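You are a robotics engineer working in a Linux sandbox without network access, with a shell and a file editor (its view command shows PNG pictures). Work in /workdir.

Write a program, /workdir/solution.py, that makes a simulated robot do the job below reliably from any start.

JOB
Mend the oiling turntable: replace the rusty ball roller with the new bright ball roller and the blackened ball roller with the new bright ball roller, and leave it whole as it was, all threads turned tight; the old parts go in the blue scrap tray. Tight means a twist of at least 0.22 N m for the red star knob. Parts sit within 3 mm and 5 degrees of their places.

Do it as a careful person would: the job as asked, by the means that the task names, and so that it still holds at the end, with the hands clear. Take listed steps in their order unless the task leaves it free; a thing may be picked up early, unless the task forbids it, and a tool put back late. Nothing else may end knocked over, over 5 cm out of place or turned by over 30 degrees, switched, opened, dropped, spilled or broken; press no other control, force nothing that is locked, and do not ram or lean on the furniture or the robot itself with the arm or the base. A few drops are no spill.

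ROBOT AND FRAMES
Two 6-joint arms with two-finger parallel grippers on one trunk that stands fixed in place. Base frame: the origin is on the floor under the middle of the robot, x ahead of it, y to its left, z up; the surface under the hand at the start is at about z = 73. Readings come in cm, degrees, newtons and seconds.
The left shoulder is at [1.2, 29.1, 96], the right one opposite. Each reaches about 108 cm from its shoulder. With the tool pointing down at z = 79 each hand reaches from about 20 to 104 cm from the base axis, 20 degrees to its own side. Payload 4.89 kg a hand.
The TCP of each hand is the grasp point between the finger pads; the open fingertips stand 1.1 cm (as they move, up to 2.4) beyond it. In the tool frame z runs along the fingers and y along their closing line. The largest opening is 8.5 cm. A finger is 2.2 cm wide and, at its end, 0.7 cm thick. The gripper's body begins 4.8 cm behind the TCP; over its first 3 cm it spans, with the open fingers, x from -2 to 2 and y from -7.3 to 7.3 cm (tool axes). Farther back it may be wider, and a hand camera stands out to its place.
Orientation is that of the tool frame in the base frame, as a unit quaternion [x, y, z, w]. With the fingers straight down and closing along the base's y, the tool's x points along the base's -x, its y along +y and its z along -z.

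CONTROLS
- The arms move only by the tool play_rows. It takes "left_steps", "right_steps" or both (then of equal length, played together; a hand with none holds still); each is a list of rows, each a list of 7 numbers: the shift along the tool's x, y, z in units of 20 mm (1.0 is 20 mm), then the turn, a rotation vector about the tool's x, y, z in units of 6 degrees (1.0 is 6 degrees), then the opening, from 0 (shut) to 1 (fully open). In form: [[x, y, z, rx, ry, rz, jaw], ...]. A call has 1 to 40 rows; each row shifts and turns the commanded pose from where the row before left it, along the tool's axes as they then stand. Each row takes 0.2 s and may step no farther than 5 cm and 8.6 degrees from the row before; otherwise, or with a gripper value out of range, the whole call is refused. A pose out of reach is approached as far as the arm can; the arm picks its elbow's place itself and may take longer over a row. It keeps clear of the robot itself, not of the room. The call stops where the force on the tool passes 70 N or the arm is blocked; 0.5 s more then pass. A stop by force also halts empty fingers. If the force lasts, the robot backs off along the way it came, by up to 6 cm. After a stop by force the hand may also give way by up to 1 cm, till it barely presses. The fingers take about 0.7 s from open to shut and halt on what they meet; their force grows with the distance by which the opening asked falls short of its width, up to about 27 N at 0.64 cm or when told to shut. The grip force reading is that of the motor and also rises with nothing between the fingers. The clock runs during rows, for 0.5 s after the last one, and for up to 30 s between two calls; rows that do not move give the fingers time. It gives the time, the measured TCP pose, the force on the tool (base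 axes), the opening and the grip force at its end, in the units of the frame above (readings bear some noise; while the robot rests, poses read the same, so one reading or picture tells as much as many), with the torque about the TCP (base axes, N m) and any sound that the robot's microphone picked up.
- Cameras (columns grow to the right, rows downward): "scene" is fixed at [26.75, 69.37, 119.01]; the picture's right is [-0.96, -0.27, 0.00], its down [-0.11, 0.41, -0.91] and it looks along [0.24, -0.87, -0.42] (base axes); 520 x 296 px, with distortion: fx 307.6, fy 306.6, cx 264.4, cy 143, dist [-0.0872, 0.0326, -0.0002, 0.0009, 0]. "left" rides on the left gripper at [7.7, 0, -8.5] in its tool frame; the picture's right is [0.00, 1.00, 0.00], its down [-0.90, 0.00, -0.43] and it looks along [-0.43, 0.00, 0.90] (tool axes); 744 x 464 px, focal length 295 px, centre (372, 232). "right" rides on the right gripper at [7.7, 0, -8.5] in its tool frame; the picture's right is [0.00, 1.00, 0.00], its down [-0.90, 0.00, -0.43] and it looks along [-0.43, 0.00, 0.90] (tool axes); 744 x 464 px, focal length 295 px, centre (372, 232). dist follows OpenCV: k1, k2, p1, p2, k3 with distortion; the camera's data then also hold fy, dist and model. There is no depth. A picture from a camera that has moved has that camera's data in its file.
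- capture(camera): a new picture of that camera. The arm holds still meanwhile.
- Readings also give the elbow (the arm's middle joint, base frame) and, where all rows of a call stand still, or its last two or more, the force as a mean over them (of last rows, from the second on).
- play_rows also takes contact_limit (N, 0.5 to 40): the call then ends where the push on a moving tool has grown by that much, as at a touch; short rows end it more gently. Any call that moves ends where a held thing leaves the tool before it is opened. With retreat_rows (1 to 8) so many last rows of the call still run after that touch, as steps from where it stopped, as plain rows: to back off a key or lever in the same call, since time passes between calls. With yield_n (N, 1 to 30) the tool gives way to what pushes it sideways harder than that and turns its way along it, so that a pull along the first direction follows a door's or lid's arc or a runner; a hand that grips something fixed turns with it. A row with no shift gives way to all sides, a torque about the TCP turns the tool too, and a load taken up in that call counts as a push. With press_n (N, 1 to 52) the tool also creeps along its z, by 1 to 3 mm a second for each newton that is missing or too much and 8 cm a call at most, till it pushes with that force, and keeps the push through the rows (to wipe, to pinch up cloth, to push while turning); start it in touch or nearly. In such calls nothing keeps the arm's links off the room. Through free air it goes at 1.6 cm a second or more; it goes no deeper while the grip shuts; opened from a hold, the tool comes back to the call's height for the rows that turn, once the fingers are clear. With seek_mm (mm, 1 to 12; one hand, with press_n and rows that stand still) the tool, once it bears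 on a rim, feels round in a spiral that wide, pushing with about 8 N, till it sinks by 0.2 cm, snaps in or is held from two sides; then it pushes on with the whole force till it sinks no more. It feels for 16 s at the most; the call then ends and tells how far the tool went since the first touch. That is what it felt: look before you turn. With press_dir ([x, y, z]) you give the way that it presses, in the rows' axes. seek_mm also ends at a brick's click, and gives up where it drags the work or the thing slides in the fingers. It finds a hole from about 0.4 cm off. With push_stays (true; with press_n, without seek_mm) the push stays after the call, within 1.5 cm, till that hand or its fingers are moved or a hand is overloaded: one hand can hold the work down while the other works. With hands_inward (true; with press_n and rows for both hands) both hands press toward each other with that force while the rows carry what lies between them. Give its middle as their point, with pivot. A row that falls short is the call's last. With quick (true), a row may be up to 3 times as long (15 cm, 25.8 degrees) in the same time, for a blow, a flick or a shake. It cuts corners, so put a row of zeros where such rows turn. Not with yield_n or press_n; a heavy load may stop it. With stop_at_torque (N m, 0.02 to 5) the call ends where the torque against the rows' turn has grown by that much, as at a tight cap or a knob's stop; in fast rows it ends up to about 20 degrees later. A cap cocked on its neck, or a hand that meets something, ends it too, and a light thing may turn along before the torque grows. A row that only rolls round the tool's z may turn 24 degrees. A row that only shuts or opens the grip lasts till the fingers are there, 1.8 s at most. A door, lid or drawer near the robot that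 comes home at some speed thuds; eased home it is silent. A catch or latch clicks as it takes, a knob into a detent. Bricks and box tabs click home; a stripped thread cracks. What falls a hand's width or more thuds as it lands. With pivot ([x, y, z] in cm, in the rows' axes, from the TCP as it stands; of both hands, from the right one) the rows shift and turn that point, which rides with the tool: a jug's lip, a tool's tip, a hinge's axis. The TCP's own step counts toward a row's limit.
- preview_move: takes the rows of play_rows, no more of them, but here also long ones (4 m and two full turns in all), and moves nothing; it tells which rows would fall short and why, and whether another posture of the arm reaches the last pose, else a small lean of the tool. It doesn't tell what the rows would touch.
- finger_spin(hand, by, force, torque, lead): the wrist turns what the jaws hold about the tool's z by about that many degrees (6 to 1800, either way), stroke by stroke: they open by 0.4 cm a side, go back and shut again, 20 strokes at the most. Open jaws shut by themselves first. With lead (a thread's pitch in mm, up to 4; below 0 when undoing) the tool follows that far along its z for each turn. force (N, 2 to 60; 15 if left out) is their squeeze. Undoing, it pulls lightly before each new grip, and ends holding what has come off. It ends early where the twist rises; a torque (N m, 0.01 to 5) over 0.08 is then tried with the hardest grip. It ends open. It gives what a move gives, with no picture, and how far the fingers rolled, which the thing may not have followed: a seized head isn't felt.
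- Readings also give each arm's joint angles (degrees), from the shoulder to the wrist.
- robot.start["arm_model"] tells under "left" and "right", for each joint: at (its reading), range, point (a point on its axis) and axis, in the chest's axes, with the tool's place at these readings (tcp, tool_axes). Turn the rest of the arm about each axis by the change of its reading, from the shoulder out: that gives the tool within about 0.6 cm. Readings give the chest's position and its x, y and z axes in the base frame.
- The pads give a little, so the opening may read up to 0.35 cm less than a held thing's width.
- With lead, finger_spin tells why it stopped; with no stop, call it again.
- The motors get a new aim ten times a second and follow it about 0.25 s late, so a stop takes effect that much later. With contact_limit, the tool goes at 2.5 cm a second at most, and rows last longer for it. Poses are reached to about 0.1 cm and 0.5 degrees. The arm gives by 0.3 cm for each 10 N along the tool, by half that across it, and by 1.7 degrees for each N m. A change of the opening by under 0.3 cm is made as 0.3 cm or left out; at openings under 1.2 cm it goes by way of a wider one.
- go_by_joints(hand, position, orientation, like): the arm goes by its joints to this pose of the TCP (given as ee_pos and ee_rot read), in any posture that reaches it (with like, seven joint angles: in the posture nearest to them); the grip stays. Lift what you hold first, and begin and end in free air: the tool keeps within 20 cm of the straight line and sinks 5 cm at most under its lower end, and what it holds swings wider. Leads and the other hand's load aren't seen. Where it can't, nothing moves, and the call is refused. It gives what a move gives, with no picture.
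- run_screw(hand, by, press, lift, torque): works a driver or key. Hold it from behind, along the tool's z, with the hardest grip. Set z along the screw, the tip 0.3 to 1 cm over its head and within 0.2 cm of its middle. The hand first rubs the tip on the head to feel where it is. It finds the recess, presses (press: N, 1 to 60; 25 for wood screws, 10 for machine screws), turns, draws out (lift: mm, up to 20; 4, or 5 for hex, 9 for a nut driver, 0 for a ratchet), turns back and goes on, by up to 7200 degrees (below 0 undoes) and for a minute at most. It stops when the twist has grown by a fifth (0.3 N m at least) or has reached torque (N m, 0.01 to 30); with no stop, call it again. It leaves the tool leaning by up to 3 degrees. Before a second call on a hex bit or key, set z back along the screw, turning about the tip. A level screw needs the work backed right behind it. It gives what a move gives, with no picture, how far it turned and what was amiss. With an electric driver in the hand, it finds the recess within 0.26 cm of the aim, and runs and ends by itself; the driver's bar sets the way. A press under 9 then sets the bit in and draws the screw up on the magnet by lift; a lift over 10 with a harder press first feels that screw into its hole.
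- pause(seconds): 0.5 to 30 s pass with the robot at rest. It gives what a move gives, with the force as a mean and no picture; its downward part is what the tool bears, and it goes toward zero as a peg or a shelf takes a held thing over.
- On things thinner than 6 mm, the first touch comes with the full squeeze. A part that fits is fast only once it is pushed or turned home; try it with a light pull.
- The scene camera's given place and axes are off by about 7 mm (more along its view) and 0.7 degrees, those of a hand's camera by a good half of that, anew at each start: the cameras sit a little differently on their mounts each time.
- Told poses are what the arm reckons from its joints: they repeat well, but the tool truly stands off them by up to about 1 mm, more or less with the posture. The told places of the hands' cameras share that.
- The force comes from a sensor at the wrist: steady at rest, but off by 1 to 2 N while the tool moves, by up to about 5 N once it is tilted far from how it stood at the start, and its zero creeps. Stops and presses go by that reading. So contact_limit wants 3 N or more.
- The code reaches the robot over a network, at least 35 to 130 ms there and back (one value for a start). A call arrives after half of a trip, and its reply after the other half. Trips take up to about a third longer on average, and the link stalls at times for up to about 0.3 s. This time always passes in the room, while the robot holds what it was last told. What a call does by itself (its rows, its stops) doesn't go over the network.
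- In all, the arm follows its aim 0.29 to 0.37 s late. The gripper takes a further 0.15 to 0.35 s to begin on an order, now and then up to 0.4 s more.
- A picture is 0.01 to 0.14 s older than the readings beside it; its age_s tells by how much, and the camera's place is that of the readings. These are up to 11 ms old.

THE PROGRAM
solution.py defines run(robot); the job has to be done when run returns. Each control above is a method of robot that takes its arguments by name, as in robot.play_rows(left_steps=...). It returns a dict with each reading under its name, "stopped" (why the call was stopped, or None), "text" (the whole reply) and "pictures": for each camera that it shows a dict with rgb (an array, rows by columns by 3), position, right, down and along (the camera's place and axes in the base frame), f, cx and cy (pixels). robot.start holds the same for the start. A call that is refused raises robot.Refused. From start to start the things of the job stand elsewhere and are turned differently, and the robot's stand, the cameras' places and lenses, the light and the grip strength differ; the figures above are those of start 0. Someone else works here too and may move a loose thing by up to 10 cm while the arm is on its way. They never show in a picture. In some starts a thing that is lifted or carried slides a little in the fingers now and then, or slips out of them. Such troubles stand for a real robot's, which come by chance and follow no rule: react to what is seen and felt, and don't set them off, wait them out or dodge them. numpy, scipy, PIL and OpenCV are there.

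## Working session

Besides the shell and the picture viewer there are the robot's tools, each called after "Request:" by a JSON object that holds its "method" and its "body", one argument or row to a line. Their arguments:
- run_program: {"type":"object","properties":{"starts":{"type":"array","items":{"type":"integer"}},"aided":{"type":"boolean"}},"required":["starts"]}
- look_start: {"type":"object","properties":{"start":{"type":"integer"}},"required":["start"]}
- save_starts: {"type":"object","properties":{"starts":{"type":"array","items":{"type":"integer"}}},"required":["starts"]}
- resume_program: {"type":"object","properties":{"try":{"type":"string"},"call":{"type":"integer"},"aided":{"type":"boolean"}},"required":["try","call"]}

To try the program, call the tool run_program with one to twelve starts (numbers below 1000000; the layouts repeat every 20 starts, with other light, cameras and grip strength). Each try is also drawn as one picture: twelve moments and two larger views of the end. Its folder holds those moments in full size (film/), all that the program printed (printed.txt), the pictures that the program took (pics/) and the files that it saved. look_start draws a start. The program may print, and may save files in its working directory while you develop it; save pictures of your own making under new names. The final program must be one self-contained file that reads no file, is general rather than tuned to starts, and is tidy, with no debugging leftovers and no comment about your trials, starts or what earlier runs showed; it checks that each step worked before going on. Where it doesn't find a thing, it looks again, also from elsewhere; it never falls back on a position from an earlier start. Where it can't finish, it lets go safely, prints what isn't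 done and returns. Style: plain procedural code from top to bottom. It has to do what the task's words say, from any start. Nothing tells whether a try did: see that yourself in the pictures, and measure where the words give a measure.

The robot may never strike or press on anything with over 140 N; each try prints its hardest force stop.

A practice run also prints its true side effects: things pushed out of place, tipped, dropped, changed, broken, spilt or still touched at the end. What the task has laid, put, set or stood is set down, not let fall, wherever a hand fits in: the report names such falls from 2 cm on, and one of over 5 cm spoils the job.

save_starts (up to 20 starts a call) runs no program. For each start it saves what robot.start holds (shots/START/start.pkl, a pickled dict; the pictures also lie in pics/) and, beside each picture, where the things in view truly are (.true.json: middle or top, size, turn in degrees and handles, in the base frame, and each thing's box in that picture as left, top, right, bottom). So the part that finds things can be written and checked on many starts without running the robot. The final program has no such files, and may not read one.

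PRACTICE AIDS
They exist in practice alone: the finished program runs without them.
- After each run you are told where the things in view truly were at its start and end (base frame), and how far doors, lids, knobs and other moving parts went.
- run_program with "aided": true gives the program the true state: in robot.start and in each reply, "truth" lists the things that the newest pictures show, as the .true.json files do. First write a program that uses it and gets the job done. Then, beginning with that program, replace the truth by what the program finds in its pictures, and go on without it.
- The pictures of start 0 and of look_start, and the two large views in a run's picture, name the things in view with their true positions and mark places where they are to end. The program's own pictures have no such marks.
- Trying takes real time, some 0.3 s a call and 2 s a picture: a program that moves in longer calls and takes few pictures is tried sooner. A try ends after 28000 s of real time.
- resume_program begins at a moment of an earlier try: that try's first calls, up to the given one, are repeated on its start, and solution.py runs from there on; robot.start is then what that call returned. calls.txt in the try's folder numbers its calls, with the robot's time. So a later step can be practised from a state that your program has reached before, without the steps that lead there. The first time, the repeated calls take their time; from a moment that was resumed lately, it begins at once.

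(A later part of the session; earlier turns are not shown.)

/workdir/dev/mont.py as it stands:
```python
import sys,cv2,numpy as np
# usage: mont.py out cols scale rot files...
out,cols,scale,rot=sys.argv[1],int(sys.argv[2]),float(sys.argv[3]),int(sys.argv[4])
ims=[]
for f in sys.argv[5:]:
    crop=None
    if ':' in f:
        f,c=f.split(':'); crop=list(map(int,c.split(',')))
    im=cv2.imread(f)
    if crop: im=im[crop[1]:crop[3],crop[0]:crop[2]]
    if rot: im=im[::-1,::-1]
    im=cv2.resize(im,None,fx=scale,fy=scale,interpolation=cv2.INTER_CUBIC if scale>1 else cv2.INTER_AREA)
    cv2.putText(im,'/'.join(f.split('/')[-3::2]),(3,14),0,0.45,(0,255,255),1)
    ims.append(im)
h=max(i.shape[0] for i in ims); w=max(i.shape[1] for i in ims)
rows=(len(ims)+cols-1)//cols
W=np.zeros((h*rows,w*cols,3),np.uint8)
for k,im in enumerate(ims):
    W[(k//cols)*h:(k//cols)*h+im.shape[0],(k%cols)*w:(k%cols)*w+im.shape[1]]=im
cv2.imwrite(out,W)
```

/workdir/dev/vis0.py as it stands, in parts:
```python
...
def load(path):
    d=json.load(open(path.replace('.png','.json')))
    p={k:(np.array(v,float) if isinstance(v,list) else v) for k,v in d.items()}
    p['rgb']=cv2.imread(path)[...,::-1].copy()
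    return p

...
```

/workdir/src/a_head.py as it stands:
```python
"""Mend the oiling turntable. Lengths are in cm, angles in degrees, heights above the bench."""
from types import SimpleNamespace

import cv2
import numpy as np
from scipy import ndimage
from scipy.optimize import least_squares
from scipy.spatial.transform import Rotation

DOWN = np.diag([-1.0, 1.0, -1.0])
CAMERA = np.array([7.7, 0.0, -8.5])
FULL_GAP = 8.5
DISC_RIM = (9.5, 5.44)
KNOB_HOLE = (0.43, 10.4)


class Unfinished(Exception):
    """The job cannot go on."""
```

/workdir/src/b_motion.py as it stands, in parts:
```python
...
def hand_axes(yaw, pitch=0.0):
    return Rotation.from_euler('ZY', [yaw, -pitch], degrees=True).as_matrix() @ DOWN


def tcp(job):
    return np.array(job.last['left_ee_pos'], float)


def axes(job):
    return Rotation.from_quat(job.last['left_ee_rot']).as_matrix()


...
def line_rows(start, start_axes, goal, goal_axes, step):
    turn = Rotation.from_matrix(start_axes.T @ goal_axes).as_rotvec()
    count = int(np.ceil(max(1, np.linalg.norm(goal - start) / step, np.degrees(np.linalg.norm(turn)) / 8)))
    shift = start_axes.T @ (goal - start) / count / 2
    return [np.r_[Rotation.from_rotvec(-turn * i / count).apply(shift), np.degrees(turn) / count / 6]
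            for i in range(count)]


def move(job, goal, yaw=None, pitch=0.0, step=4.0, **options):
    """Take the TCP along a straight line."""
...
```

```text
truly, at the start (base frame, cm): turntable base middle [55.7, -9.1, 77.6], turned -85.0 degrees; bright ball roller middle [32.0, -35.9, 74.4], turned 171.0 degrees; bright ball roller middle [38.9, -32.2, 75.0], turned -82.0 degrees; turntable disc middle [55.7, -9.1, 80.8], turned -85.0 degrees; brass bush middle [55.7, -9.1, 78.3], turned -85.0 degrees; wide washer middle [55.7, -9.1, 81.1], turned -85.0 degrees; red star knob middle [55.7, -9.1, 82.4], turned -85.0 degrees; turn scrap top [34.6, 7.4, 73.4], turned -71.0 degrees; wax brush middle [38.5, -44.5, 78.3], turned -90.0 degrees; spare roller holder middle [38.5, -29.4, 73.9], turned -82.0 degrees; yellow duster middle [57.0, -51.4, 75.8], its own corners [[54.4, -48.5, 73.9], [57.6, -59.3, 73.7], [56.2, -48.4, 78.1], [58.3, -42.4, 76.5]], 18% lying open; folded green t-shirt middle [71.8, 43.6, 75.9], turned -89.0 degrees; turntable leaflet middle [78.7, -13.0, 86.3], turned -93.0 degrees; pale drawer middle [33.5, -10.0, 77.4], turned -83.0 degrees; red stain bottle middle [38.5, -51.7, 77.0], turned -90.0 degrees; folded green t-shirt middle [73.6, 44.1, 73.9], turned -91.0 degrees
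truly, at the end (base frame, cm): turntable base middle [55.7, -9.1, 77.6], turned -85.0 degrees; bright ball roller middle [32.0, -35.9, 74.4], turned 171.0 degrees; bright ball roller middle [54.3, -15.7, 75.9], turned -85.0 degrees; bright ball roller middle [38.9, -32.2, 75.0], turned -82.0 degrees; turntable disc middle [55.7, -9.1, 80.8], turned -85.0 degrees; red star knob middle [55.7, -9.1, 82.4], turned -85.0 degrees; turn scrap top [34.6, 7.4, 73.4], turned -71.0 degrees; spare roller holder middle [38.5, -29.4, 73.9], turned -82.0 degrees; pale drawer middle [33.5, -10.0, 77.4], turned -83.0 degrees; wax brush middle [38.5, -44.5, 78.3], turned -90.0 degrees; black stain bottle middle [31.0, -48.1, 77.0], turned -90.0 degrees; red stain bottle middle [38.5, -51.7, 77.0], turned -90.0 degrees; brown wax stick middle [31.0, -55.3, 76.8], turned -90.0 degrees; yellow oil bottle middle [38.5, -66.1, 77.8], turned -90.0 degrees; yellow duster middle [57.0, -51.4, 75.8], its own corners [[54.4, -48.5, 73.9], [57.6, -59.3, 73.7], [56.2, -48.4, 78.1], [58.3, -42.4, 76.5]], 18% lying open; orange wax stick middle [38.5, -73.3, 76.8], turned -90.0 degrees
survey [ 65.33  28.   105.08] None
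survey [ 65.34  -2.01 105.03] None
survey [ 65.25  -5.67 104.98] None
survey [ 60.58 -12.98 104.99] None
survey [ 49.43  -1.93 105.36] None
survey [ 49.23  27.98 105.43] None
survey [ 36.43  27.91 108.19] None
survey [ 36.49  -2.03 108.26] None
survey [ 36.41 -31.94 108.25] None
turntable [55.6 -9.4] 0.46150804381955435
cal [55.58 -9.37 96.01] 90.0 125.2
cal [55.6  -9.39 87.95] 90.0 125.2
cal [55.6  -9.39 87.97] 0.2 35.5
cal [55.58 -9.39 96.03] -0.3 34.9
cal [55.59 -9.38 96.07] -90.2 -55.0
cal [55.6  -9.43 87.94] -89.7 -54.5
cal [55.62 -9.37 88.03] -169.9 -134.7
cal [55.65 -9.4  96.  ] -169.9 -134.7
touch [55.58 -9.38 85.81] [0.2, -0.1, 1.0] 0.0 stopped in row 14 (left hand): the force on the tool changed by as much as was asked; the commanded pose now lies on the row's line, as far along as the tool got
touch [55.59 -9.41 85.81] [0.4, -0.5, 0.8] 0.0 stopped in row 17 (left hand): the force on the tool changed by as much as was asked; the commanded pose now lies on the row's line, as far along as the tool got
[[32.0, -35.9, 74.4], [38.9, -32.2, 75.0]]

start 24: the program ran to its end; ended at 72 s after 60 calls; force stops 0; side effects: none; picture: runs/010_start24/film.png
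truly, at the start (base frame, cm): turntable base middle [54.6, -24.4, 77.6], turned -82.0 degrees; bright ball roller middle [36.2, -36.7, 74.4], turned -95.0 degrees; bright ball roller middle [35.6, -27.9, 75.0], turned -80.0 degrees; turntable disc middle [54.6, -24.4, 80.8], turned -82.0 degrees; brass bush middle [54.6, -24.4, 78.3], turned -82.0 degrees; wide washer middle [54.6, -24.4, 81.1], turned -82.0 degrees; red star knob middle [54.6, -24.4, 82.4], turned -82.0 degrees; turn scrap top [44.6, 3.3, 73.4], turned -146.0 degrees; yellow duster middle [57.0, -51.4, 75.8], its own corners [[54.4, -48.5, 73.9], [57.6, -59.3, 73.7], [56.2, -48.5, 78.1], [58.3, -42.4, 76.5]], 18% lying open; finishing box leaflet middle [79.4, -59.5, 86.3], turned -90.0 degrees; finishing box middle [56.0, -60.5, 75.0], turned -90.0 degrees; wax brush middle [38.5, -44.5, 78.3], turned -90.0 degrees; red stain bottle middle [38.5, -51.7, 77.0], turned -90.0 degrees; cork block middle [38.5, -58.9, 76.5], turned -90.0 degrees; yellow oil bottle middle [38.5, -66.1, 77.8], turned -90.0 degrees; turntable leaflet middle [78.6, -10.1, 86.3], turned -94.0 degrees
truly, at the end (base frame, cm): turntable base middle [54.6, -24.4, 77.6], turned -82.0 degrees; bright ball roller middle [36.2, -36.7, 74.4], turned -95.0 degrees; bright ball roller middle [35.6, -27.9, 75.0], turned -80.0 degrees; turntable disc middle [54.6, -24.4, 80.8], turned -82.0 degrees; brass bush middle [54.6, -24.4, 78.3], turned -82.0 degrees; wide washer middle [54.6, -24.4, 81.1], turned -82.0 degrees; red star knob middle [54.6, -24.4, 82.4], turned -82.0 degrees; turn scrap top [44.6, 3.3, 73.4], turned -146.0 degrees; wax brush middle [38.5, -44.5, 78.3], turned -90.0 degrees; black stain bottle middle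 [31.0, -48.1, 77.0], turned -90.0 degrees; red stain bottle middle [38.5, -51.7, 77.0], turned -90.0 degrees; brown wax stick middle [31.0, -55.3, 76.8], turned -90.0 degrees; cork block middle [38.5, -58.9, 76.5], turned -90.0 degrees; spare roller holder middle [35.1, -25.1, 73.9], turned -80.0 degrees; yellow duster middle [57.0, -51.4, 75.8], its own corners [[54.4, -48.5, 73.9], [57.6, -59.3, 73.7], [56.2, -48.5, 78.1], [58.3, -42.4, 76.5]], 18% lying open; cream wax stick middle [31.0, -62.5, 76.8], turned -90.0 degrees
survey [ 65.41  27.96 104.99] None
survey [ 65.4   -1.99 105.17] None
survey [ 65.27  -5.7  105.09] None
survey [ 60.69 -13.05 105.  ] None
survey [ 49.29  -1.96 105.45] None
survey [ 49.5   28.   105.28] None
survey [ 36.4   28.01 108.2 ] None
survey [ 36.38  -2.05 108.28] None
survey [ 36.45 -31.94 108.36] None
turntable [ 54.  -24.6] 0.39734921490775865
cal [ 53.98 -24.57  95.98] 90.0 134.8
cal [ 54.03 -24.6   87.98] 90.0 135.0
cal [ 53.93 -24.57  87.99] 0.2 45.2
cal [ 54.07 -24.5   95.99] 0.3 44.9
cal [ 53.97 -24.73  95.99] -89.7 -44.7
cal [ 53.98 -24.54  88.02] -89.7 -44.9
cal [ 54.   -24.62  87.98] -169.7 -124.9
cal [ 54.   -24.61  96.  ] -170.0 -125.2
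touch [ 54.02 -24.59  85.86] [-0.5, 0.2, 1.1] 0.0 stopped in row 15 (left hand): the force on the tool changed by as much as was asked; the commanded pose now lies on the row's line, as far along as the tool got
touch [ 54.04 -24.59  85.86] [-0.3, -0.5, 1.5] 0.0 stopped in row 15 (left hand): the force on the tool changed by as much as was asked; the commanded pose now lies on the row's line, as far along as the tool got
[[36.2, -36.7, 74.4], [35.6, -27.9, 75.0]]

start 25: the program ran to its end; ended at 68 s after 60 calls; force stops 0; side effects: none; picture: runs/010_start25/film.png
truly, at the start (base frame, cm): turntable base middle [50.8, -12.0, 77.6], turned -86.0 degrees; bright ball roller middle [34.4, -19.0, 74.4], turned -9.0 degrees; bright ball roller middle [34.8, -11.0, 74.4], turned -142.0 degrees; turntable disc middle [50.8, -12.0, 80.8], turned -86.0 degrees; brass bush middle [50.8, -12.0, 78.3], turned -86.0 degrees; wide washer middle [50.8, -12.0, 81.1], turned -86.0 degrees; red star knob middle [50.8, -12.0, 82.4], turned -86.0 degrees; turn scrap top [34.8, 26.9, 73.4], turned -65.0 degrees; yellow duster middle [52.0, -36.4, 75.8], its own corners [[49.4, -33.5, 73.9], [52.6, -44.3, 73.7], [51.2, -33.5, 78.1], [53.3, -27.4, 76.5]], 18% lying open; wax brush middle [33.5, -29.5, 78.3], turned -90.0 degrees; red stain bottle middle [33.5, -36.7, 77.0], turned -90.0 degrees; finishing box middle [51.0, -45.5, 75.0], turned -90.0 degrees; finishing box leaflet middle [74.4, -44.5, 86.3], turned -90.0 degrees; cork block middle [33.5, -43.9, 76.5], turned -90.0 degrees; turntable leaflet middle [74.2, 2.3, 86.3], turned -93.0 degrees; yellow oil bottle middle [33.5, -51.1, 77.8], turned -90.0 degrees
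truly, at the end (base frame, cm): turntable base middle [50.8, -12.0, 77.6], turned -86.0 degrees; bright ball roller middle [34.4, -19.0, 74.4], turned -9.0 degrees; bright ball roller middle [49.2, -18.6, 75.9], turned -86.0 degrees; bright ball roller middle [34.8, -11.0, 74.4], turned -142.0 degrees; turntable disc middle [50.8, -12.0, 80.8], turned -86.0 degrees; red star knob middle [50.8, -12.0, 82.4], turned -86.0 degrees; turn scrap top [34.8, 26.9, 73.4], turned -65.0 degrees; wax brush middle [33.5, -29.5, 78.3], turned -90.0 degrees; red stain bottle middle [33.5, -36.7, 77.0], turned -90.0 degrees; black stain bottle middle [26.0, -33.1, 77.0], turned -90.0 degrees; spare roller holder middle [27.9, -19.2, 73.9], turned -84.0 degrees; brown wax stick middle [26.0, -40.3, 76.8], turned -90.0 degrees; cork block middle [33.5, -43.9, 76.5], turned -90.0 degrees; yellow duster middle [52.0, -36.4, 75.8], its own corners [[49.4, -33.5, 73.9], [52.6, -44.3, 73.7], [51.2, -33.5, 78.1], [53.3, -27.4, 76.5]], 18% lying open; cream wax stick middle [26.0, -47.5, 76.8], turned -90.0 degrees; yellow oil bottle middle [33.5, -51.1, 77.8], turned -90.0 degrees
survey [ 65.45  28.01 104.95] None
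survey [ 65.3   -2.05 105.07] None
survey [ 65.29  -5.65 105.  ] None
survey [ 60.69 -12.96 105.02] None
survey [ 49.26  -2.05 105.41] None
survey [ 49.29  28.06 105.36] None
survey [ 36.44  27.92 108.21] None
survey [ 36.35  -1.99 108.12] None
survey [ 36.3  -32.01 108.13] None
turntable [ 50.8 -11.8] 0.6051292994519905
cal [ 50.83 -11.88  96.01] 89.5 128.7
cal [ 50.79 -11.78  87.95] 90.0 129.1
cal [ 50.81 -11.83  88.01] 0.0 39.3
cal [ 50.84 -11.7   96.  ] 0.1 39.2
cal [ 50.8  -11.87  96.1 ] -89.8 -50.5
cal [ 50.79 -11.77  87.94] -89.8 -50.5
cal [ 50.8  -11.8   88.05] -169.9 -130.8
cal [ 50.8  -11.81  95.97] -169.9 -130.8
touch [ 50.75 -11.83  85.8 ] [0.2, 0.2, 0.7] 0.0 stopped in row 15 (left hand): the force on the tool changed by as much as was asked; the commanded pose now lies on the row's line, as far along as the tool got
touch [ 50.81 -11.75  85.82] [0.3, 0.3, 0.3] 0.0 stopped in row 17 (left hand): the force on the tool changed by as much as was asked; the commanded pose now lies on the row's line, as far along as the tool got
[[34.4, -19.0, 74.4], [34.8, -11.0, 74.4]]

start 26: the program ran to its end; ended at 70 s after 60 calls; force stops 0; side effects: none; picture: runs/010_start26/film.png
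truly, at the start (base frame, cm): turntable base middle [46.8, -24.3, 77.6], turned -96.0 degrees; bright ball roller middle [30.6, -26.1, 75.0], turned -98.0 degrees; bright ball roller middle [29.9, -31.6, 75.0], turned -98.0 degrees; turntable disc middle [46.8, -24.3, 80.8], turned -96.0 degrees; brass bush middle [46.8, -24.3, 78.3], turned -96.0 degrees; wide washer middle [46.8, -24.3, 81.1], turned -96.0 degrees; red star knob middle [46.8, -24.3, 82.4], turned -96.0 degrees; turn scrap top [33.0, 11.0, 73.4], turned -76.0 degrees; wax brush middle [33.5, -44.5, 78.3], turned -90.0 degrees; turntable leaflet middle [74.2, -13.5, 86.3], turned -95.0 degrees; red stain bottle middle [33.5, -51.7, 77.0], turned -90.0 degrees; black stain bottle middle [26.0, -48.1, 77.0], turned -90.0 degrees; brown wax stick middle [26.0, -55.3, 76.8], turned -90.0 degrees; cork block middle [33.5, -58.9, 76.5], turned -90.0 degrees; yellow duster middle [52.0, -51.4, 75.8], its own corners [[49.4, -48.5, 73.9], [52.6, -59.3, 73.7], [51.2, -48.4, 78.1], [53.3, -42.4, 76.5]], 18% lying open; blue scrap tray middle [33.0, 11.0, 74.5], turned -76.0 degrees
truly, at the end (base frame, cm): turntable base middle [46.8, -24.3, 77.6], turned -96.0 degrees; bright ball roller middle [30.6, -26.1, 75.0], turned -98.0 degrees; bright ball roller middle [29.9, -31.6, 75.0], turned -98.0 degrees; turntable disc middle [46.8, -24.3, 80.8], turned -96.0 degrees; brass bush middle [46.8, -24.3, 78.3], turned -96.0 degrees; wide washer middle [46.8, -24.3, 81.1], turned -96.0 degrees; red star knob middle [46.8, -24.3, 82.4], turned -96.0 degrees; turn scrap top [33.0, 11.0, 73.4], turned -76.0 degrees; wax brush middle [33.5, -44.5, 78.3], turned -90.0 degrees; black stain bottle middle [26.0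, -48.1, 77.0], turned -90.0 degrees; red stain bottle middle [33.5, -51.7, 77.0], turned -90.0 degrees; brown wax stick middle [26.0, -55.3, 76.8], turned -90.0 degrees; spare roller holder middle [30.3, -28.8, 73.9], turned -98.0 degrees; cork block middle [33.5, -58.9, 76.5], turned -90.0 degrees; cream wax stick middle [26.0, -62.5, 76.8], turned -90.0 degrees; yellow duster middle [52.0, -51.4, 75.8], its own corners [[49.4, -48.5, 73.9], [52.6, -59.3, 73.7], [51.2, -48.4, 78.1], [53.3, -42.4, 76.5]], 18% lying open
survey [ 65.36  27.98 104.99] None
survey [ 65.36  -1.98 105.1 ] None
survey [ 65.33  -5.7  105.11] None
survey [ 60.61 -12.99 105.07] None
survey [ 49.34  -2.01 105.36] None
survey [ 49.27  28.08 105.54] None
survey [ 36.44  27.96 108.11] None
survey [ 36.27  -1.99 108.23] None
survey [ 36.31 -31.97 108.13] None
turntable [ 46.8 -24.6] 0.5173917208261096
cal [ 46.72 -24.58  96.04] 90.2 138.9
cal [ 46.84 -24.59  87.99] 90.2 138.8
cal [ 46.84 -24.6   88.01] 0.3 49.0
cal [ 46.83 -24.63  96.  ] -0.1 48.4
cal [ 46.8  -24.63  95.97] -90.0 -41.4
cal [ 46.84 -24.58  88.07] -90.0 -41.3
cal [ 46.83 -24.6   87.99] -169.9 -121.4
cal [ 46.73 -24.55  96.02] -169.9 -121.3
touch [ 46.8  -24.63  85.89] [0.7, 0.1, 1.3] 0.0 stopped in row 14 (left hand): the force on the tool changed by as much as was asked; the commanded pose now lies on the row's line, as far along as the tool got
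touch [ 46.78 -24.62  85.89] [0.4, 0.3, 1.1] 0.0 stopped in row 15 (left hand): the force on the tool changed by as much as was asked; the commanded pose now lies on the row's line, as far along as the tool got
[[30.6, -26.1, 75.0], [29.9, -31.6, 75.0]]

start 27: the program ran to its end; ended at 70 s after 60 calls; force stops 0; side effects: none; picture: runs/010_start27/film.png
truly, at the start (base frame, cm): turntable base middle [49.2, -10.7, 77.6], turned -77.0 degrees; bright ball roller middle [29.6, -15.1, 75.0], turned -83.0 degrees; bright ball roller middle [27.5, -25.2, 74.4], turned -87.0 degrees; turntable disc middle [49.2, -10.7, 80.8], turned -77.0 degrees; brass bush middle [49.2, -10.7, 78.3], turned -77.0 degrees; wide washer middle [49.2, -10.7, 81.1], turned -77.0 degrees; red star knob middle [49.2, -10.7, 82.4], turned -77.0 degrees; turn scrap top [29.1, 18.6, 73.4], turned -115.0 degrees; finishing box leaflet middle [74.4, -49.5, 86.3], turned -90.0 degrees; yellow duster middle [52.0, -41.4, 75.8], its own corners [[49.4, -38.5, 73.9], [52.6, -49.3, 73.7], [51.2, -38.4, 78.1], [53.3, -32.4, 76.5]], 18% lying open; turntable leaflet middle [72.5, -4.5, 86.3], turned -90.0 degrees; wax brush middle [33.5, -34.5, 78.3], turned -90.0 degrees; finishing box middle [51.0, -50.5, 75.0], turned -90.0 degrees; red stain bottle middle [33.5, -41.7, 77.0], turned -90.0 degrees; pale drawer middle [28.5, 0.0, 77.4], turned -83.0 degrees; cork block middle [33.5, -48.9, 76.5], turned -90.0 degrees
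truly, at the end (base frame, cm): turntable base middle [49.2, -10.7, 77.6], turned -77.0 degrees; bright ball roller middle [29.6, -15.1, 75.0], turned -83.0 degrees; bright ball roller middle [48.6, -17.5, 75.9], turned -77.0 degrees; bright ball roller middle [27.5, -25.2, 74.4], turned -87.0 degrees; turntable disc middle [49.2, -10.7, 80.8], turned -77.0 degrees; brass bush middle [49.2, -10.7, 78.3], turned -77.0 degrees; wide washer middle [49.2, -10.7, 81.1], turned -77.0 degrees; red star knob middle [49.2, -10.7, 82.4], turned -77.0 degrees; turn scrap top [29.1, 18.6, 73.4], turned -115.0 degrees; wax brush middle [33.5, -34.5, 78.3], turned -90.0 degrees; black stain bottle middle [26.0, -38.1, 77.0], turned -90.0 degrees; spare roller holder middle [30.0, -17.9, 73.9], turned -83.0 degrees; red stain bottle middle [33.5, -41.7, 77.0], turned -90.0 degrees; brown wax stick middle [26.0, -45.3, 76.8], turned -90.0 degrees; cork block middle [33.5, -48.9, 76.5], turned -90.0 degrees; yellow duster middle [52.0, -41.4, 75.8], its own corners [[49.4, -38.5, 73.9], [52.6, -49.3, 73.7], [51.2, -38.4, 78.1], [53.3, -32.4, 76.5]], 18% lying open
survey [ 65.45  28.   105.05] None
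survey [ 65.43  -2.02 105.  ] None
survey [ 65.33  -5.76 104.96] None
survey [ 60.69 -12.98 105.  ] None
survey [ 49.33  -2.02 105.39] None
survey [ 49.4   27.99 105.31] None
survey [ 36.44  28.07 108.2 ] None
survey [ 36.45  -2.12 108.33] None
survey [ 36.48 -32.01 108.33] None
turntable [ 48.4 -10.6] 0.5288735933797425
cal [ 48.4  -10.61  95.99] 90.0 129.6
cal [ 48.4  -10.55  88.05] 90.0 129.7
cal [ 48.41 -10.56  88.03] 0.2 39.8
cal [ 48.42 -10.6   95.95] 0.2 39.8
cal [ 48.4  -10.63  96.05] -89.9 -50.2
cal [ 48.39 -10.52  87.95] -89.9 -50.1
cal [ 48.45 -10.59  88.04] -169.7 -130.0
cal [ 48.35 -10.64  95.96] -170.0 -130.2
touch [ 48.34 -10.59  85.82] [-0.1, -0.3, 0.6] 0.0 stopped in row 14 (left hand): the force on the tool changed by as much as was asked; the commanded pose now lies on the row's line, as far along as the tool got
touch [ 48.44 -10.62  85.82] [0.1, -0.4, 0.8] 0.0 stopped in row 18 (left hand): the force on the tool changed by as much as was asked; the commanded pose now lies on the row's line, as far along as the tool got
[[29.6, -15.1, 75.0], [27.5, -25.2, 74.4]]

start 28: the program ran to its end; ended at 69 s after 60 calls; force stops 0; side effects: none; picture: runs/010_start28/film.png
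truly, at the start (base frame, cm): turntable base middle [48.9, 1.3, 77.6], turned -102.0 degrees; bright ball roller middle [31.5, -13.8, 75.0], turned -86.0 degrees; bright ball roller middle [31.9, -19.4, 75.0], turned -86.0 degrees; turntable disc middle [48.9, 1.3, 80.8], turned -102.0 degrees; wide washer middle [48.9, 1.3, 81.1], turned -102.0 degrees; red star knob middle [48.9, 1.3, 82.4], turned -102.0 degrees; turn scrap top [37.1, 22.9, 73.4], turned -114.0 degrees; folded green t-shirt middle [66.9, 58.6, 75.9], turned -89.0 degrees; turntable leaflet middle [74.5, 5.6, 86.3], turned -86.0 degrees; folded green t-shirt middle [68.6, 59.1, 73.9], turned -91.0 degrees; yellow duster middle [52.0, -36.4, 75.8], its own corners [[49.4, -33.5, 73.9], [52.6, -44.3, 73.7], [51.2, -33.5, 78.1], [53.3, -27.4, 76.5]], 18% lying open; wax brush middle [33.5, -29.5, 78.3], turned -90.0 degrees; spare roller holder middle [31.7, -16.6, 73.9], turned -86.0 degrees; blue scrap tray middle [37.1, 22.9, 74.5], turned -114.0 degrees; red stain bottle middle [33.5, -36.7, 77.0], turned -90.0 degrees; finishing box leaflet middle [74.4, -44.5, 86.3], turned -90.0 degrees
truly, at the end (base frame, cm): turntable base middle [48.9, 1.3, 77.6], turned -102.0 degrees; bright ball roller middle [31.5, -13.8, 75.0], turned -86.0 degrees; bright ball roller middle [31.9, -19.4, 75.0], turned -86.0 degrees; turntable disc middle [48.9, 1.3, 80.8], turned -102.0 degrees; wide washer middle [48.9, 1.3, 81.1], turned -102.0 degrees; red star knob middle [48.9, 1.3, 82.4], turned -102.0 degrees; spare roller holder middle [31.7, -16.6, 73.9], turned -86.0 degrees; wax brush middle [33.5, -29.5, 78.3], turned -90.0 degrees; black stain bottle middle [26.0, -33.1, 77.0], turned -90.0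 degrees; red stain bottle middle [33.5, -36.7, 77.0], turned -90.0 degrees; brown wax stick middle [26.0, -40.3, 76.8], turned -90.0 degrees; cork block middle [33.5, -43.9, 76.5], turned -90.0 degrees; yellow duster middle [52.0, -36.4, 75.8], its own corners [[49.4, -33.5, 73.9], [52.6, -44.3, 73.7], [51.2, -33.5, 78.1], [53.3, -27.4, 76.5]], 18% lying open; cream wax stick middle [26.0, -47.5, 76.8], turned -90.0 degrees; orange wax stick middle [33.5, -58.3, 76.8], turned -90.0 degrees; yellow oil bottle middle [33.5, -51.1, 77.8], turned -90.0 degrees
survey [ 65.36  28.03 105.06] None
survey [ 65.39  -1.94 104.93] None
survey [ 65.35  -5.65 104.88] None
survey [ 60.7  -12.93 104.86] None
survey [ 49.28  -2.06 105.4 ] None
survey [ 49.41  28.06 105.39] None
survey [ 36.46  28.05 108.16] None
survey [ 36.5   -2.11 108.1 ] None
survey [ 36.56 -31.98 108.26] None
turntable [48.8  1.4] 0.4904365713728123
cal [48.79  1.46 96.1 ] 89.8 120.1
cal [48.77  1.32 87.94] 90.3 120.7
cal [48.82  1.41 88.04] 0.2 30.7
cal [48.79  1.42 96.04] -0.3 30.0
cal [48.78  1.42 96.01] -89.7 -59.3
cal [48.87  1.36 87.97] -90.2 -59.8
cal [48.85  1.35 87.96] -169.9 -139.5
cal [48.78  1.4  96.04] -169.9 -139.4
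touch [48.76  1.43 85.83] [-0.2, 0.6, 1.0] 0.0 stopped in row 14 (left hand): the force on the tool changed by as much as was asked; the commanded pose now lies on the row's line, as far along as the tool got
touch [48.86  1.39 85.83] [-0.7, 0.5, 0.7] 0.0 stopped in row 16 (left hand): the force on the tool changed by as much as was asked; the commanded pose now lies on the row's line, as far along as the tool got
[[31.5, -13.8, 75.0], [31.9, -19.4, 75.0]]

start 29: the program ran to its end; ended at 74 s after 60 calls; force stops 0; side effects: none; picture: runs/010_start29/film.png
truly, at the start (base frame, cm): turntable base middle [53.7, -10.5, 77.6], turned -84.0 degrees; bright ball roller middle [37.2, -27.3, 75.0], turned -77.0 degrees; bright ball roller middle [31.6, -30.4, 74.4], turned -45.0 degrees; turntable disc middle [53.7, -10.5, 80.8], turned -84.0 degrees; brass bush middle [53.7, -10.5, 78.3], turned -84.0 degrees; wide washer middle [53.7, -10.5, 81.1], turned -84.0 degrees; red star knob middle [53.7, -10.5, 82.4], turned -84.0 degrees; turn scrap top [40.7, 18.3, 73.4], turned -100.0 degrees; blue scrap tray middle [40.7, 18.3, 74.5], turned -100.0 degrees; yellow duster middle [57.0, -46.4, 75.8], its own corners [[54.4, -43.5, 73.9], [57.6, -54.3, 73.7], [56.2, -43.4, 78.1], [58.3, -37.4, 76.5]], 18% lying open; finishing box leaflet middle [79.4, -54.5, 86.3], turned -90.0 degrees; turntable leaflet middle [75.8, -9.7, 86.3], turned -90.0 degrees; wax brush middle [38.5, -39.5, 78.3], turned -90.0 degrees; pale drawer middle [33.5, -5.0, 77.4], turned -83.0 degrees; red stain bottle middle [38.5, -46.7, 77.0], turned -90.0 degrees; finishing box middle [56.0, -55.5, 75.0], turned -90.0 degrees
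truly, at the end (base frame, cm): turntable base middle [53.7, -10.5, 77.6], turned -84.0 degrees; bright ball roller middle [37.2, -27.3, 75.0], turned -77.0 degrees; bright ball roller middle [52.2, -17.2, 75.9], turned -84.0 degrees; bright ball roller middle [31.6, -30.4, 74.4], turned -45.0 degrees; turntable disc middle [53.7, -10.5, 80.8], turned -84.0 degrees; red star knob middle [53.7, -10.5, 82.4], turned -84.0 degrees; turn scrap top [40.7, 18.3, 73.4], turned -100.0 degrees; wax brush middle [38.5, -39.5, 78.3], turned -90.0 degrees; spare roller holder middle [37.8, -30.0, 73.9], turned -77.0 degrees; black stain bottle middle [31.0, -43.1, 77.0], turned -90.0 degrees; red stain bottle middle [38.5, -46.7, 77.0], turned -90.0 degrees; pale drawer middle [33.5, -5.0, 77.4], turned -83.0 degrees; brown wax stick middle [31.0, -50.3, 76.8], turned -90.0 degrees; cork block middle [38.5, -53.9, 76.5], turned -90.0 degrees; yellow duster middle [57.0, -46.4, 75.8], its own corners [[54.4, -43.5, 73.9], [57.6, -54.3, 73.7], [56.2, -43.4, 78.1], [58.3, -37.4, 76.5]], 18% lying open; orange wax stick middle [38.5, -68.3, 76.8], turned -90.0 degrees
survey [ 65.35  27.91 105.04] None
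survey [ 65.31  -1.95 105.06] None
survey [ 65.28  -5.65 105.06] None
survey [ 60.67 -12.95 105.01] None
survey [ 49.32  -2.02 105.38] None
survey [ 49.26  27.97 105.3 ] None
survey [ 36.48  27.96 108.2 ] None
survey [ 36.29  -1.92 108.18] None
survey [ 36.38 -31.94 108.13] None
turntable [ 53.6 -10.6] 0.44699259787676915
cal [ 53.61 -10.61  96.01] 89.8 126.9
cal [ 53.61 -10.63  88.02] 89.8 126.9
cal [ 53.62 -10.62  88.02] -0.1 36.8
cal [ 53.55 -10.56  95.95] -0.1 36.9
cal [ 53.65 -10.58  95.97] -89.8 -52.8
cal [ 53.55 -10.64  88.04] -89.8 -52.8
cal [ 53.63 -10.58  88.05] -170.1 -133.2
cal [ 53.57 -10.58  95.98] -170.1 -133.1
touch [ 53.58 -10.62  85.78] [-0.2, 0.2, 1.0] 0.0 stopped in row 14 (left hand): the force on the tool changed by as much as was asked; the commanded pose now lies on the row's line, as far along as the tool got
touch [ 53.58 -10.61  85.78] [0.0, 0.1, 1.1] 0.0 stopped in row 19 (left hand): the force on the tool changed by as much as was asked; the commanded pose now lies on the row's line, as far along as the tool got
[[37.2, -27.3, 75.0], [31.6, -30.4, 74.4]]

start 30: the program ran to its end; ended at 67 s after 60 calls; force stops 0; side effects: none; picture: runs/010_start30/film.png
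truly, at the start (base frame, cm): turntable base middle [55.2, -9.9, 77.6], turned -96.0 degrees; bright ball roller middle [40.5, -32.8, 74.4], turned -64.0 degrees; bright ball roller middle [52.4, -16.1, 75.9], turned -96.0 degrees; bright ball roller middle [38.0, -24.3, 75.0], turned -75.0 degrees; turntable disc middle [55.2, -9.9, 80.8], turned -96.0 degrees; wide washer middle [55.2, -9.9, 81.1], turned -96.0 degrees; red star knob middle [55.2, -9.9, 82.4], turned -96.0 degrees; wax brush middle [38.5, -39.5, 78.3], turned -90.0 degrees; yellow duster middle [57.0, -46.4, 75.8], its own corners [[54.4, -43.5, 73.9], [57.6, -54.3, 73.7], [56.2, -43.5, 78.1], [58.3, -37.4, 76.5]], 18% lying open; red stain bottle middle [38.5, -46.7, 77.0], turned -90.0 degrees; spare roller holder middle [37.3, -21.6, 73.9], turned -75.0 degrees; black stain bottle middle [31.0, -43.1, 77.0], turned -90.0 degrees; turntable leaflet middle [78.9, -8.1, 86.3], turned -93.0 degrees; cork block middle [38.5, -53.9, 76.5], turned -90.0 degrees; pale drawer middle [33.5, -5.0, 77.4], turned -83.0 degrees; brown wax stick middle [31.0, -50.3, 76.8], turned -90.0 degrees
truly, at the end (base frame, cm): turntable base middle [55.2, -9.9, 77.6], turned -96.0 degrees; bright ball roller middle [40.5, -32.8, 74.4], turned -64.0 degrees; bright ball roller middle [52.4, -16.1, 75.9], turned -96.0 degrees; bright ball roller middle [38.0, -24.3, 75.0], turned -75.0 degrees; turntable disc middle [55.2, -9.9, 80.8], turned -96.0 degrees; wide washer middle [55.2, -9.9, 81.1], turned -96.0 degrees; red star knob middle [55.2, -9.9, 82.4], turned -96.0 degrees; spare roller holder middle [37.3, -21.6, 73.9], turned -75.0 degrees; wax brush middle [38.5, -39.5, 78.3], turned -90.0 degrees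; black stain bottle middle [31.0, -43.1, 77.0], turned -90.0 degrees; pale drawer middle [33.5, -5.0, 77.4], turned -83.0 degrees; red stain bottle middle [38.5, -46.7, 77.0], turned -90.0 degrees; brown wax stick middle [31.0, -50.3, 76.8], turned -90.0 degrees; yellow duster middle [57.0, -46.4, 75.8], its own corners [[54.4, -43.5, 73.9], [57.6, -54.3, 73.7], [56.2, -43.5, 78.1], [58.3, -37.4, 76.5]], 18% lying open; cork block middle [38.5, -53.9, 76.5], turned -90.0 degrees; orange wax stick middle [38.5, -68.3, 76.8], turned -90.0 degrees
survey [ 65.33  27.97 105.11] None
survey [ 65.39  -2.06 105.  ] None
survey [ 65.3   -5.66 104.99] None
survey [ 60.6  -12.99 104.95] None
survey [ 49.33  -2.02 105.4 ] None
survey [ 49.36  27.99 105.38] None
survey [ 36.43  28.11 108.14] None
survey [ 36.48  -2.02 108.38] None
survey [ 36.52 -31.97 108.31] None
turntable [55.6 -9.8] 0.5760564923297333
cal [55.61 -9.74 95.98] 89.8 125.3
cal [55.59 -9.83 88.03] 89.8 125.3
cal [55.59 -9.83 87.91] 0.3 35.8
cal [55.59 -9.82 96.05] -0.1 35.4
cal [55.5  -9.78 96.06] -89.8 -54.4
cal [55.64 -9.81 87.92] -89.8 -54.4
cal [55.57 -9.75 87.92] -170.0 -134.5
cal [55.67 -9.82 96.11] -170.0 -134.5
touch [55.58 -9.86 85.83] [0.4, -0.4, 1.0] 0.0 stopped in row 14 (left hand): the force on the tool changed by as much as was asked; the commanded pose now lies on the row's line, as far along as the tool got
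touch [55.51 -9.81 85.83] [0.3, -0.5, 1.3] 0.0 stopped in row 17 (left hand): the force on the tool changed by as much as was asked; the commanded pose now lies on the row's line, as far along as the tool got
[[40.5, -32.8, 74.4], [38.0, -24.3, 75.0]]

start 34: the program ran to its end; ended at 71 s after 60 calls; force stops 0; side effects: none; picture: runs/010_start34/film.png
truly, at the start (base frame, cm): turntable base middle [43.3, -5.2, 77.6], turned -88.0 degrees; bright ball roller middle [26.7, -27.8, 75.0], turned -78.0 degrees; bright ball roller middle [41.4, -11.7, 75.9], turned -88.0 degrees; bright ball roller middle [36.1, -24.6, 74.4], turned -70.0 degrees; turntable disc middle [43.3, -5.2, 80.8], turned -88.0 degrees; brass bush middle [43.3, -5.2, 78.3], turned -88.0 degrees; wide washer middle [43.3, -5.2, 81.1], turned -88.0 degrees; red star knob middle [43.3, -5.2, 82.4], turned -88.0 degrees; turn scrap top [36.1, 18.9, 73.4], turned -73.0 degrees; turntable leaflet middle [66.0, -4.0, 86.3], turned -89.0 degrees; yellow duster middle [52.0, -46.4, 75.8], its own corners [[49.4, -43.5, 73.9], [52.6, -54.3, 73.7], [51.2, -43.5, 78.1], [53.3, -37.4, 76.5]], 18% lying open; finishing box leaflet middle [74.4, -54.5, 86.3], turned -90.0 degrees; wax brush middle [33.5, -39.5, 78.3], turned -90.0 degrees; folded green t-shirt middle [66.9, 48.6, 75.9], turned -89.0 degrees
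truly, at the end (base frame, cm): turntable base middle [43.3, -5.2, 77.6], turned -88.0 degrees; bright ball roller middle [26.7, -27.8, 75.0], turned -78.0 degrees; bright ball roller middle [41.4, -11.7, 75.9], turned -88.0 degrees; bright ball roller middle [36.1, -24.6, 74.4], turned -70.0 degrees; turntable disc middle [43.3, -5.2, 80.8], turned -88.0 degrees; brass bush middle [43.3, -5.2, 78.3], turned -88.0 degrees; wide washer middle [43.3, -5.2, 81.1], turned -88.0 degrees; red star knob middle [43.3, -5.2, 82.4], turned -88.0 degrees; turn scrap top [36.1, 18.9, 73.4], turned -73.0 degrees; pale drawer middle [28.5, -5.0, 77.4], turned -83.0 degrees; spare roller holder middle [27.3, -30.6, 73.9], turned -78.0 degrees; wax brush middle [33.5, -39.5, 78.3], turned -90.0 degrees; black stain bottle middle [26.0, -43.1, 77.0], turned -90.0 degrees; red stain bottle middle [33.5, -46.7, 77.0], turned -90.0 degrees; brown wax stick middle [26.0, -50.3, 76.8], turned -90.0 degrees; orange wax stick middle [33.5, -68.3, 76.8], turned -90.0 degrees
survey [ 65.34  28.01 105.06] None
survey [ 65.42  -2.06 105.04] None
survey [ 65.29  -5.64 105.03] None
survey [ 60.65 -12.96 104.95] None
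survey [ 49.38  -2.01 105.36] None
survey [ 49.28  28.01 105.32] None
survey [ 36.44  28.05 108.19] None
survey [ 36.41  -2.03 108.38] None
survey [ 36.5  -32.04 108.23] None
turntable [43.2 -4.6] 0.5566979393346906
cal [43.21 -4.56 95.98] 90.0 128.3
cal [43.24 -4.55 88.01] 90.0 128.5
cal [43.19 -4.67 88.02] 0.3 38.9
cal [43.28 -4.54 95.96] -0.2 38.0
cal [43.23 -4.62 95.97] -90.3 -52.0
cal [43.18 -4.6  88.04] -89.8 -51.2
cal [43.23 -4.55 87.97] -170.1 -131.7
cal [43.23 -4.56 96.04] -169.6 -131.4
touch [43.2  -4.7  85.86] [0.4, 0.2, 0.4] 0.0 stopped in row 14 (left hand): the force on the tool changed by as much as was asked; the commanded pose now lies on the row's line, as far along as the tool got
touch [43.2  -4.61 85.84] [0.4, -0.2, 0.6] 0.0 stopped in row 16 (left hand): the force on the tool changed by as much as was asked; the commanded pose now lies on the row's line, as far along as the tool got
[[26.7, -27.8, 75.0], [36.1, -24.6, 74.4]]
```

```bash
cd /workdir; ls runs
```

```text
002_start0
003_start0
004_start0
005_start0
005_start1
006_start0
007_start0
008_start0
009_start0
010_start20
010_start21
010_start22
010_start23
010_start24
010_start25
010_start26
010_start27
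010_start28
010_start29
010_start30
010_start34
```

```bash
cd /workdir; python3 - <<'E'
import pickle,numpy as np
s=pickle.load(open('shots/0/start.pkl','rb'))
m=s['arm_model']['left']
print(m)
E
ls runs/010_start20 runs/010_start20/pics | head -70 | tr '\n' ' '; python3 dev/mont.py dev/a.png 3 0.7 1 $(ls runs/010_start34/pics/*_left.png | sed -n '2,10p;20,22p')
```

```text
{'at': [20.35, 11.48, 0.0, 83.91, 95.41, 90.0, 20.39], 'range': [[-170.0, 170.0], [-95.0, 112.0], [0.0, 0.0], [2.0, 164.0], [-66.0, 273.0], [-170.0, 170.0], [-175.0, 175.0]], 'point': [[6.0, 42.0, 0.0], [1.2, 29.06, 0.0], [1.2, 29.06, 0.0], [13.68, 38.4, 41.65], [50.28, 24.83, 37.97], [45.86, 12.92, 37.97], [55.24, 9.44, 27.98]], 'axis': [[0.0, 0.0, -1.0], [0.3478, 0.9376, 0.0], [0.0, 0.0, 0.0], [0.3478, 0.9376, 0.0], [-0.3478, -0.9376, 0.0], [0.9376, -0.3478, 0.0005], [-0.0005, 0.0002, 1.0]], 'slides': [False, False, False, False, False, False, False], 'tcp': [55.25, 9.44, 13.77], 'tool_axes': [[-1.0, -0.0008, -0.0005], [-0.0008, 1.0, -0.0002], [0.0005, -0.0002, -1.0]]}
runs/010_start20: calls.txt film film.png pics printed.txt solution.py  runs/010_start20/pics: 000_left.json 000_left.png 000_right.json 000_right.png 000_scene.json 000_scene.png 005_left.json 005_left.png 007_left.json 007_left.png 009_left.json 009_left.png 012_left.json 012_left.png 014_left.json 014_left.png 016_left.json 016_left.png 019_left.json 019_left.png 021_left.json 021_left.png 024_left.json 024_left.png 029_left.json 029_left.png 031_left.json 031_left.png 034_left.json 034_left.png 037_left.json 037_left.png 040_left.json 040_left.png 042_left.json 042_left.png 046_left.json 046_left.png 048_left.json 048_left.png 061_left.json 061_left.png 065_left.json 065_left.png 068_left.json 068_left.png 071_left.json 071_left.png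 
```

View /workdir/dev/a.png

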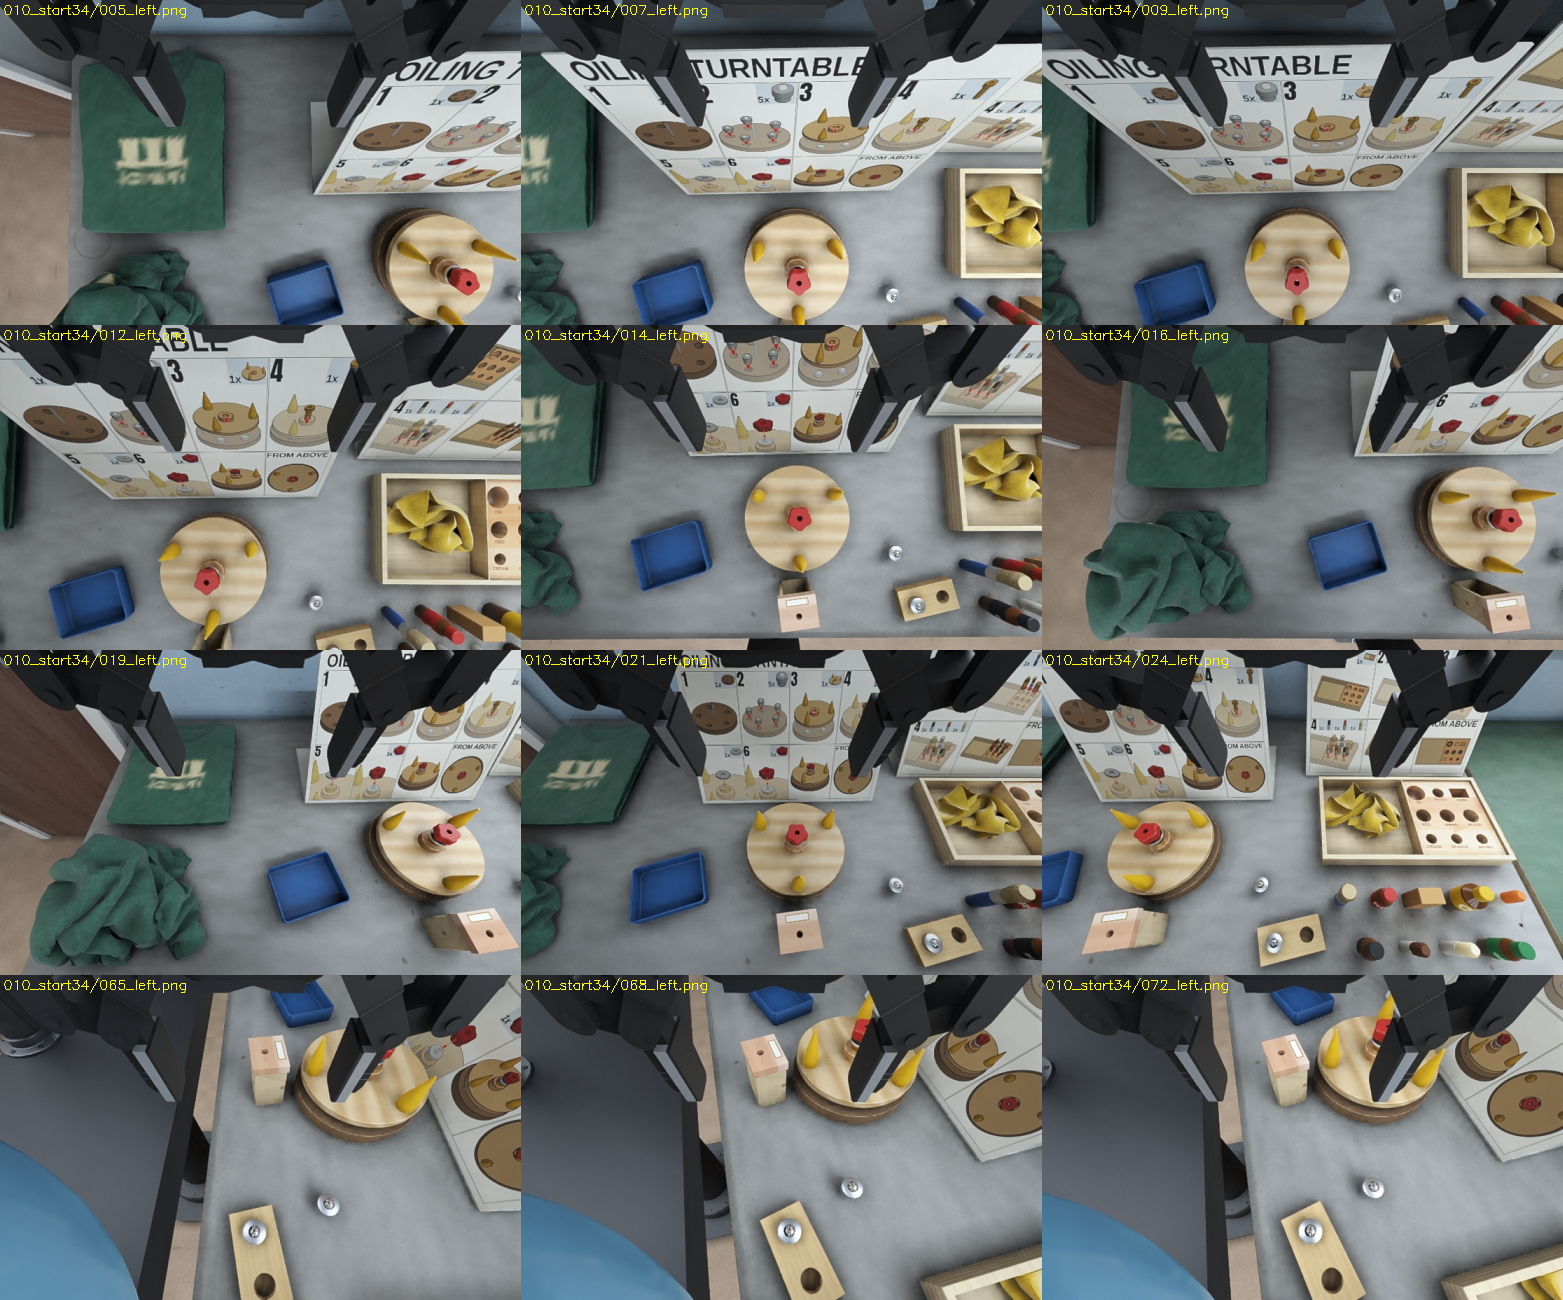

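```bash
cd /workdir/src; cat > z_data.py <<'E'

def run(robot):
    job = SimpleNamespace(robot=robot, last=robot.start, opening=FULL_GAP, bench=73.0, mount=np.zeros(6))
    out = open('log.txt', 'w')
    def right(goal):
        here = np.array(job.last['right_ee_pos'], float)
        frame = Rotation.from_quat(job.last['right_ee_rot']).as_matrix()
        rows = line_rows(here, frame, np.array(goal, float), frame, 4)
        job.last = job.robot.play_rows(right_steps=[[*map(float, row), 1.0] for row in rows])
        print('right', job.last['right_ee_pos'], job.last['right_joint angles'], job.last['right_elbow'], file=out)
    right([55, -35, 125]); right([34, -20, 145])
    robot.capture(camera='scene')
    move(job, [40, -20, 96], 0)
    def test(p, yaw, pitch=0):
        p = np.array(p, float)
        a = line_rows(tcp(job), axes(job), tcp(job), hand_axes(yaw, 0), 400)
        rv = Rotation.from_matrix(axes(job).T @ hand_axes(yaw)).as_rotvec()
        rows = [np.r_[0, 0, 0, np.degrees(rv) / 6]]
        rv = Rotation.from_matrix(hand_axes(yaw).T @ hand_axes(yaw, pitch)).as_rotvec()
        rows.append(np.r_[hand_axes(yaw).T @ (np.r_[p[:2], max(96, p[2])] - tcp(job)) / 2, np.degrees(rv) / 6])
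        rows.append(np.r_[hand_axes(yaw, pitch).T @ [0, 0, min(0, p[2] - 96) / 2], 0, 0, 0])
        r = robot.preview_move(left_steps=[[*map(float, x), 0.55] for x in rows])
        print(p, yaw, pitch, r['text'].replace('\n', ' | ')[:330], file=out)
        return r
    r = test([27, -28, 76.7], 0); print(list(r.keys()), file=out)
    for p in ([27, -28], [21, -28], [23, -40], [22, -12], [44, -40], [36, -44]):
        for yaw in (90, 0, -60, -130):
            test([*p, 76.7], yaw)
    test([42, -30, 100.3], 0, -10); test([60, 35, 76], 0); test([20, 25, 76], 0); test([25, 28, 77], 0)
    move(job, [44, -42, 96], 0); print(job.last['text'], file=out)
    move(job, [24, -28, 96], 0); print(job.last['text'], file=out)
    robot.capture(camera='scene')
    out.close()
E
cat a_head.py b_motion.py c_vision.py z_data.py > ../solution.py
```

```text
(no output)
```

Request:
{"method": "run_program", "body": {
  "starts": [28],
  "aided": true
}}

```text
start 28: the program ran to its end; ended at 14 s after 36 calls; force stops 0; side effects: none; picture: runs/011_start28/film.png
truly, at the start (base frame, cm): turntable base middle [48.9, 1.3, 77.6], turned -102.0 degrees; bright ball roller middle [31.5, -13.8, 75.0], turned -86.0 degrees; bright ball roller middle [31.9, -19.4, 75.0], turned -86.0 degrees; turntable disc middle [48.9, 1.3, 80.8], turned -102.0 degrees; wide washer middle [48.9, 1.3, 81.1], turned -102.0 degrees; red star knob middle [48.9, 1.3, 82.4], turned -102.0 degrees; turn scrap top [37.1, 22.9, 73.4], turned -114.0 degrees; folded green t-shirt middle [66.9, 58.6, 75.9], turned -89.0 degrees; turntable leaflet middle [74.5, 5.6, 86.3], turned -86.0 degrees; folded green t-shirt middle [68.6, 59.1, 73.9], turned -91.0 degrees; yellow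 duster middle [52.0, -36.4, 75.8], its own corners [[49.4, -33.5, 73.9], [52.6, -44.3, 73.7], [51.2, -33.5, 78.1], [53.3, -27.4, 76.5]], 18% lying open; wax brush middle [33.5, -29.5, 78.3], turned -90.0 degrees; spare roller holder middle [31.7, -16.6, 73.9], turned -86.0 degrees; blue scrap tray middle [37.1, 22.9, 74.5], turned -114.0 degrees; red stain bottle middle [33.5, -36.7, 77.0], turned -90.0 degrees; finishing box leaflet middle [74.4, -44.5, 86.3], turned -90.0 degrees
truly, at the end (base frame, cm): turntable base middle [48.9, 1.3, 77.6], turned -102.0 degrees; bright ball roller middle [31.5, -13.8, 75.0], turned -86.0 degrees; bright ball roller middle [31.9, -19.4, 75.0], turned -86.0 degrees; turntable disc middle [48.9, 1.3, 80.8], turned -102.0 degrees; wide washer middle [48.9, 1.3, 81.1], turned -102.0 degrees; red star knob middle [48.9, 1.3, 82.4], turned -102.0 degrees; wax brush middle [33.5, -29.5, 78.3], turned -90.0 degrees; black stain bottle middle [26.0, -33.1, 77.0], turned -90.0 degrees; brown wax stick middle [26.0, -40.3, 76.8], turned -90.0 degrees; red stain bottle middle [33.5, -36.7, 77.0], turned -90.0 degrees; spare roller holder middle [31.7, -16.6, 73.9], turned -86.0 degrees; cork block middle [33.5, -43.9, 76.5], turned -90.0 degrees; cream wax stick middle [26.0, -47.5, 76.8], turned -90.0 degrees; yellow oil bottle middle [33.5, -51.1, 77.8], turned -90.0 degrees; green stain bottle middle [26.0, -54.7, 77.0], turned -90.0 degrees; yellow duster middle [52.0, -36.4, 75.8], its own corners [[49.4, -33.5, 73.9], [52.6, -44.3, 73.7], [51.2, -33.5, 78.1], [53.3, -27.4, 76.5]], 18% lying open
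```

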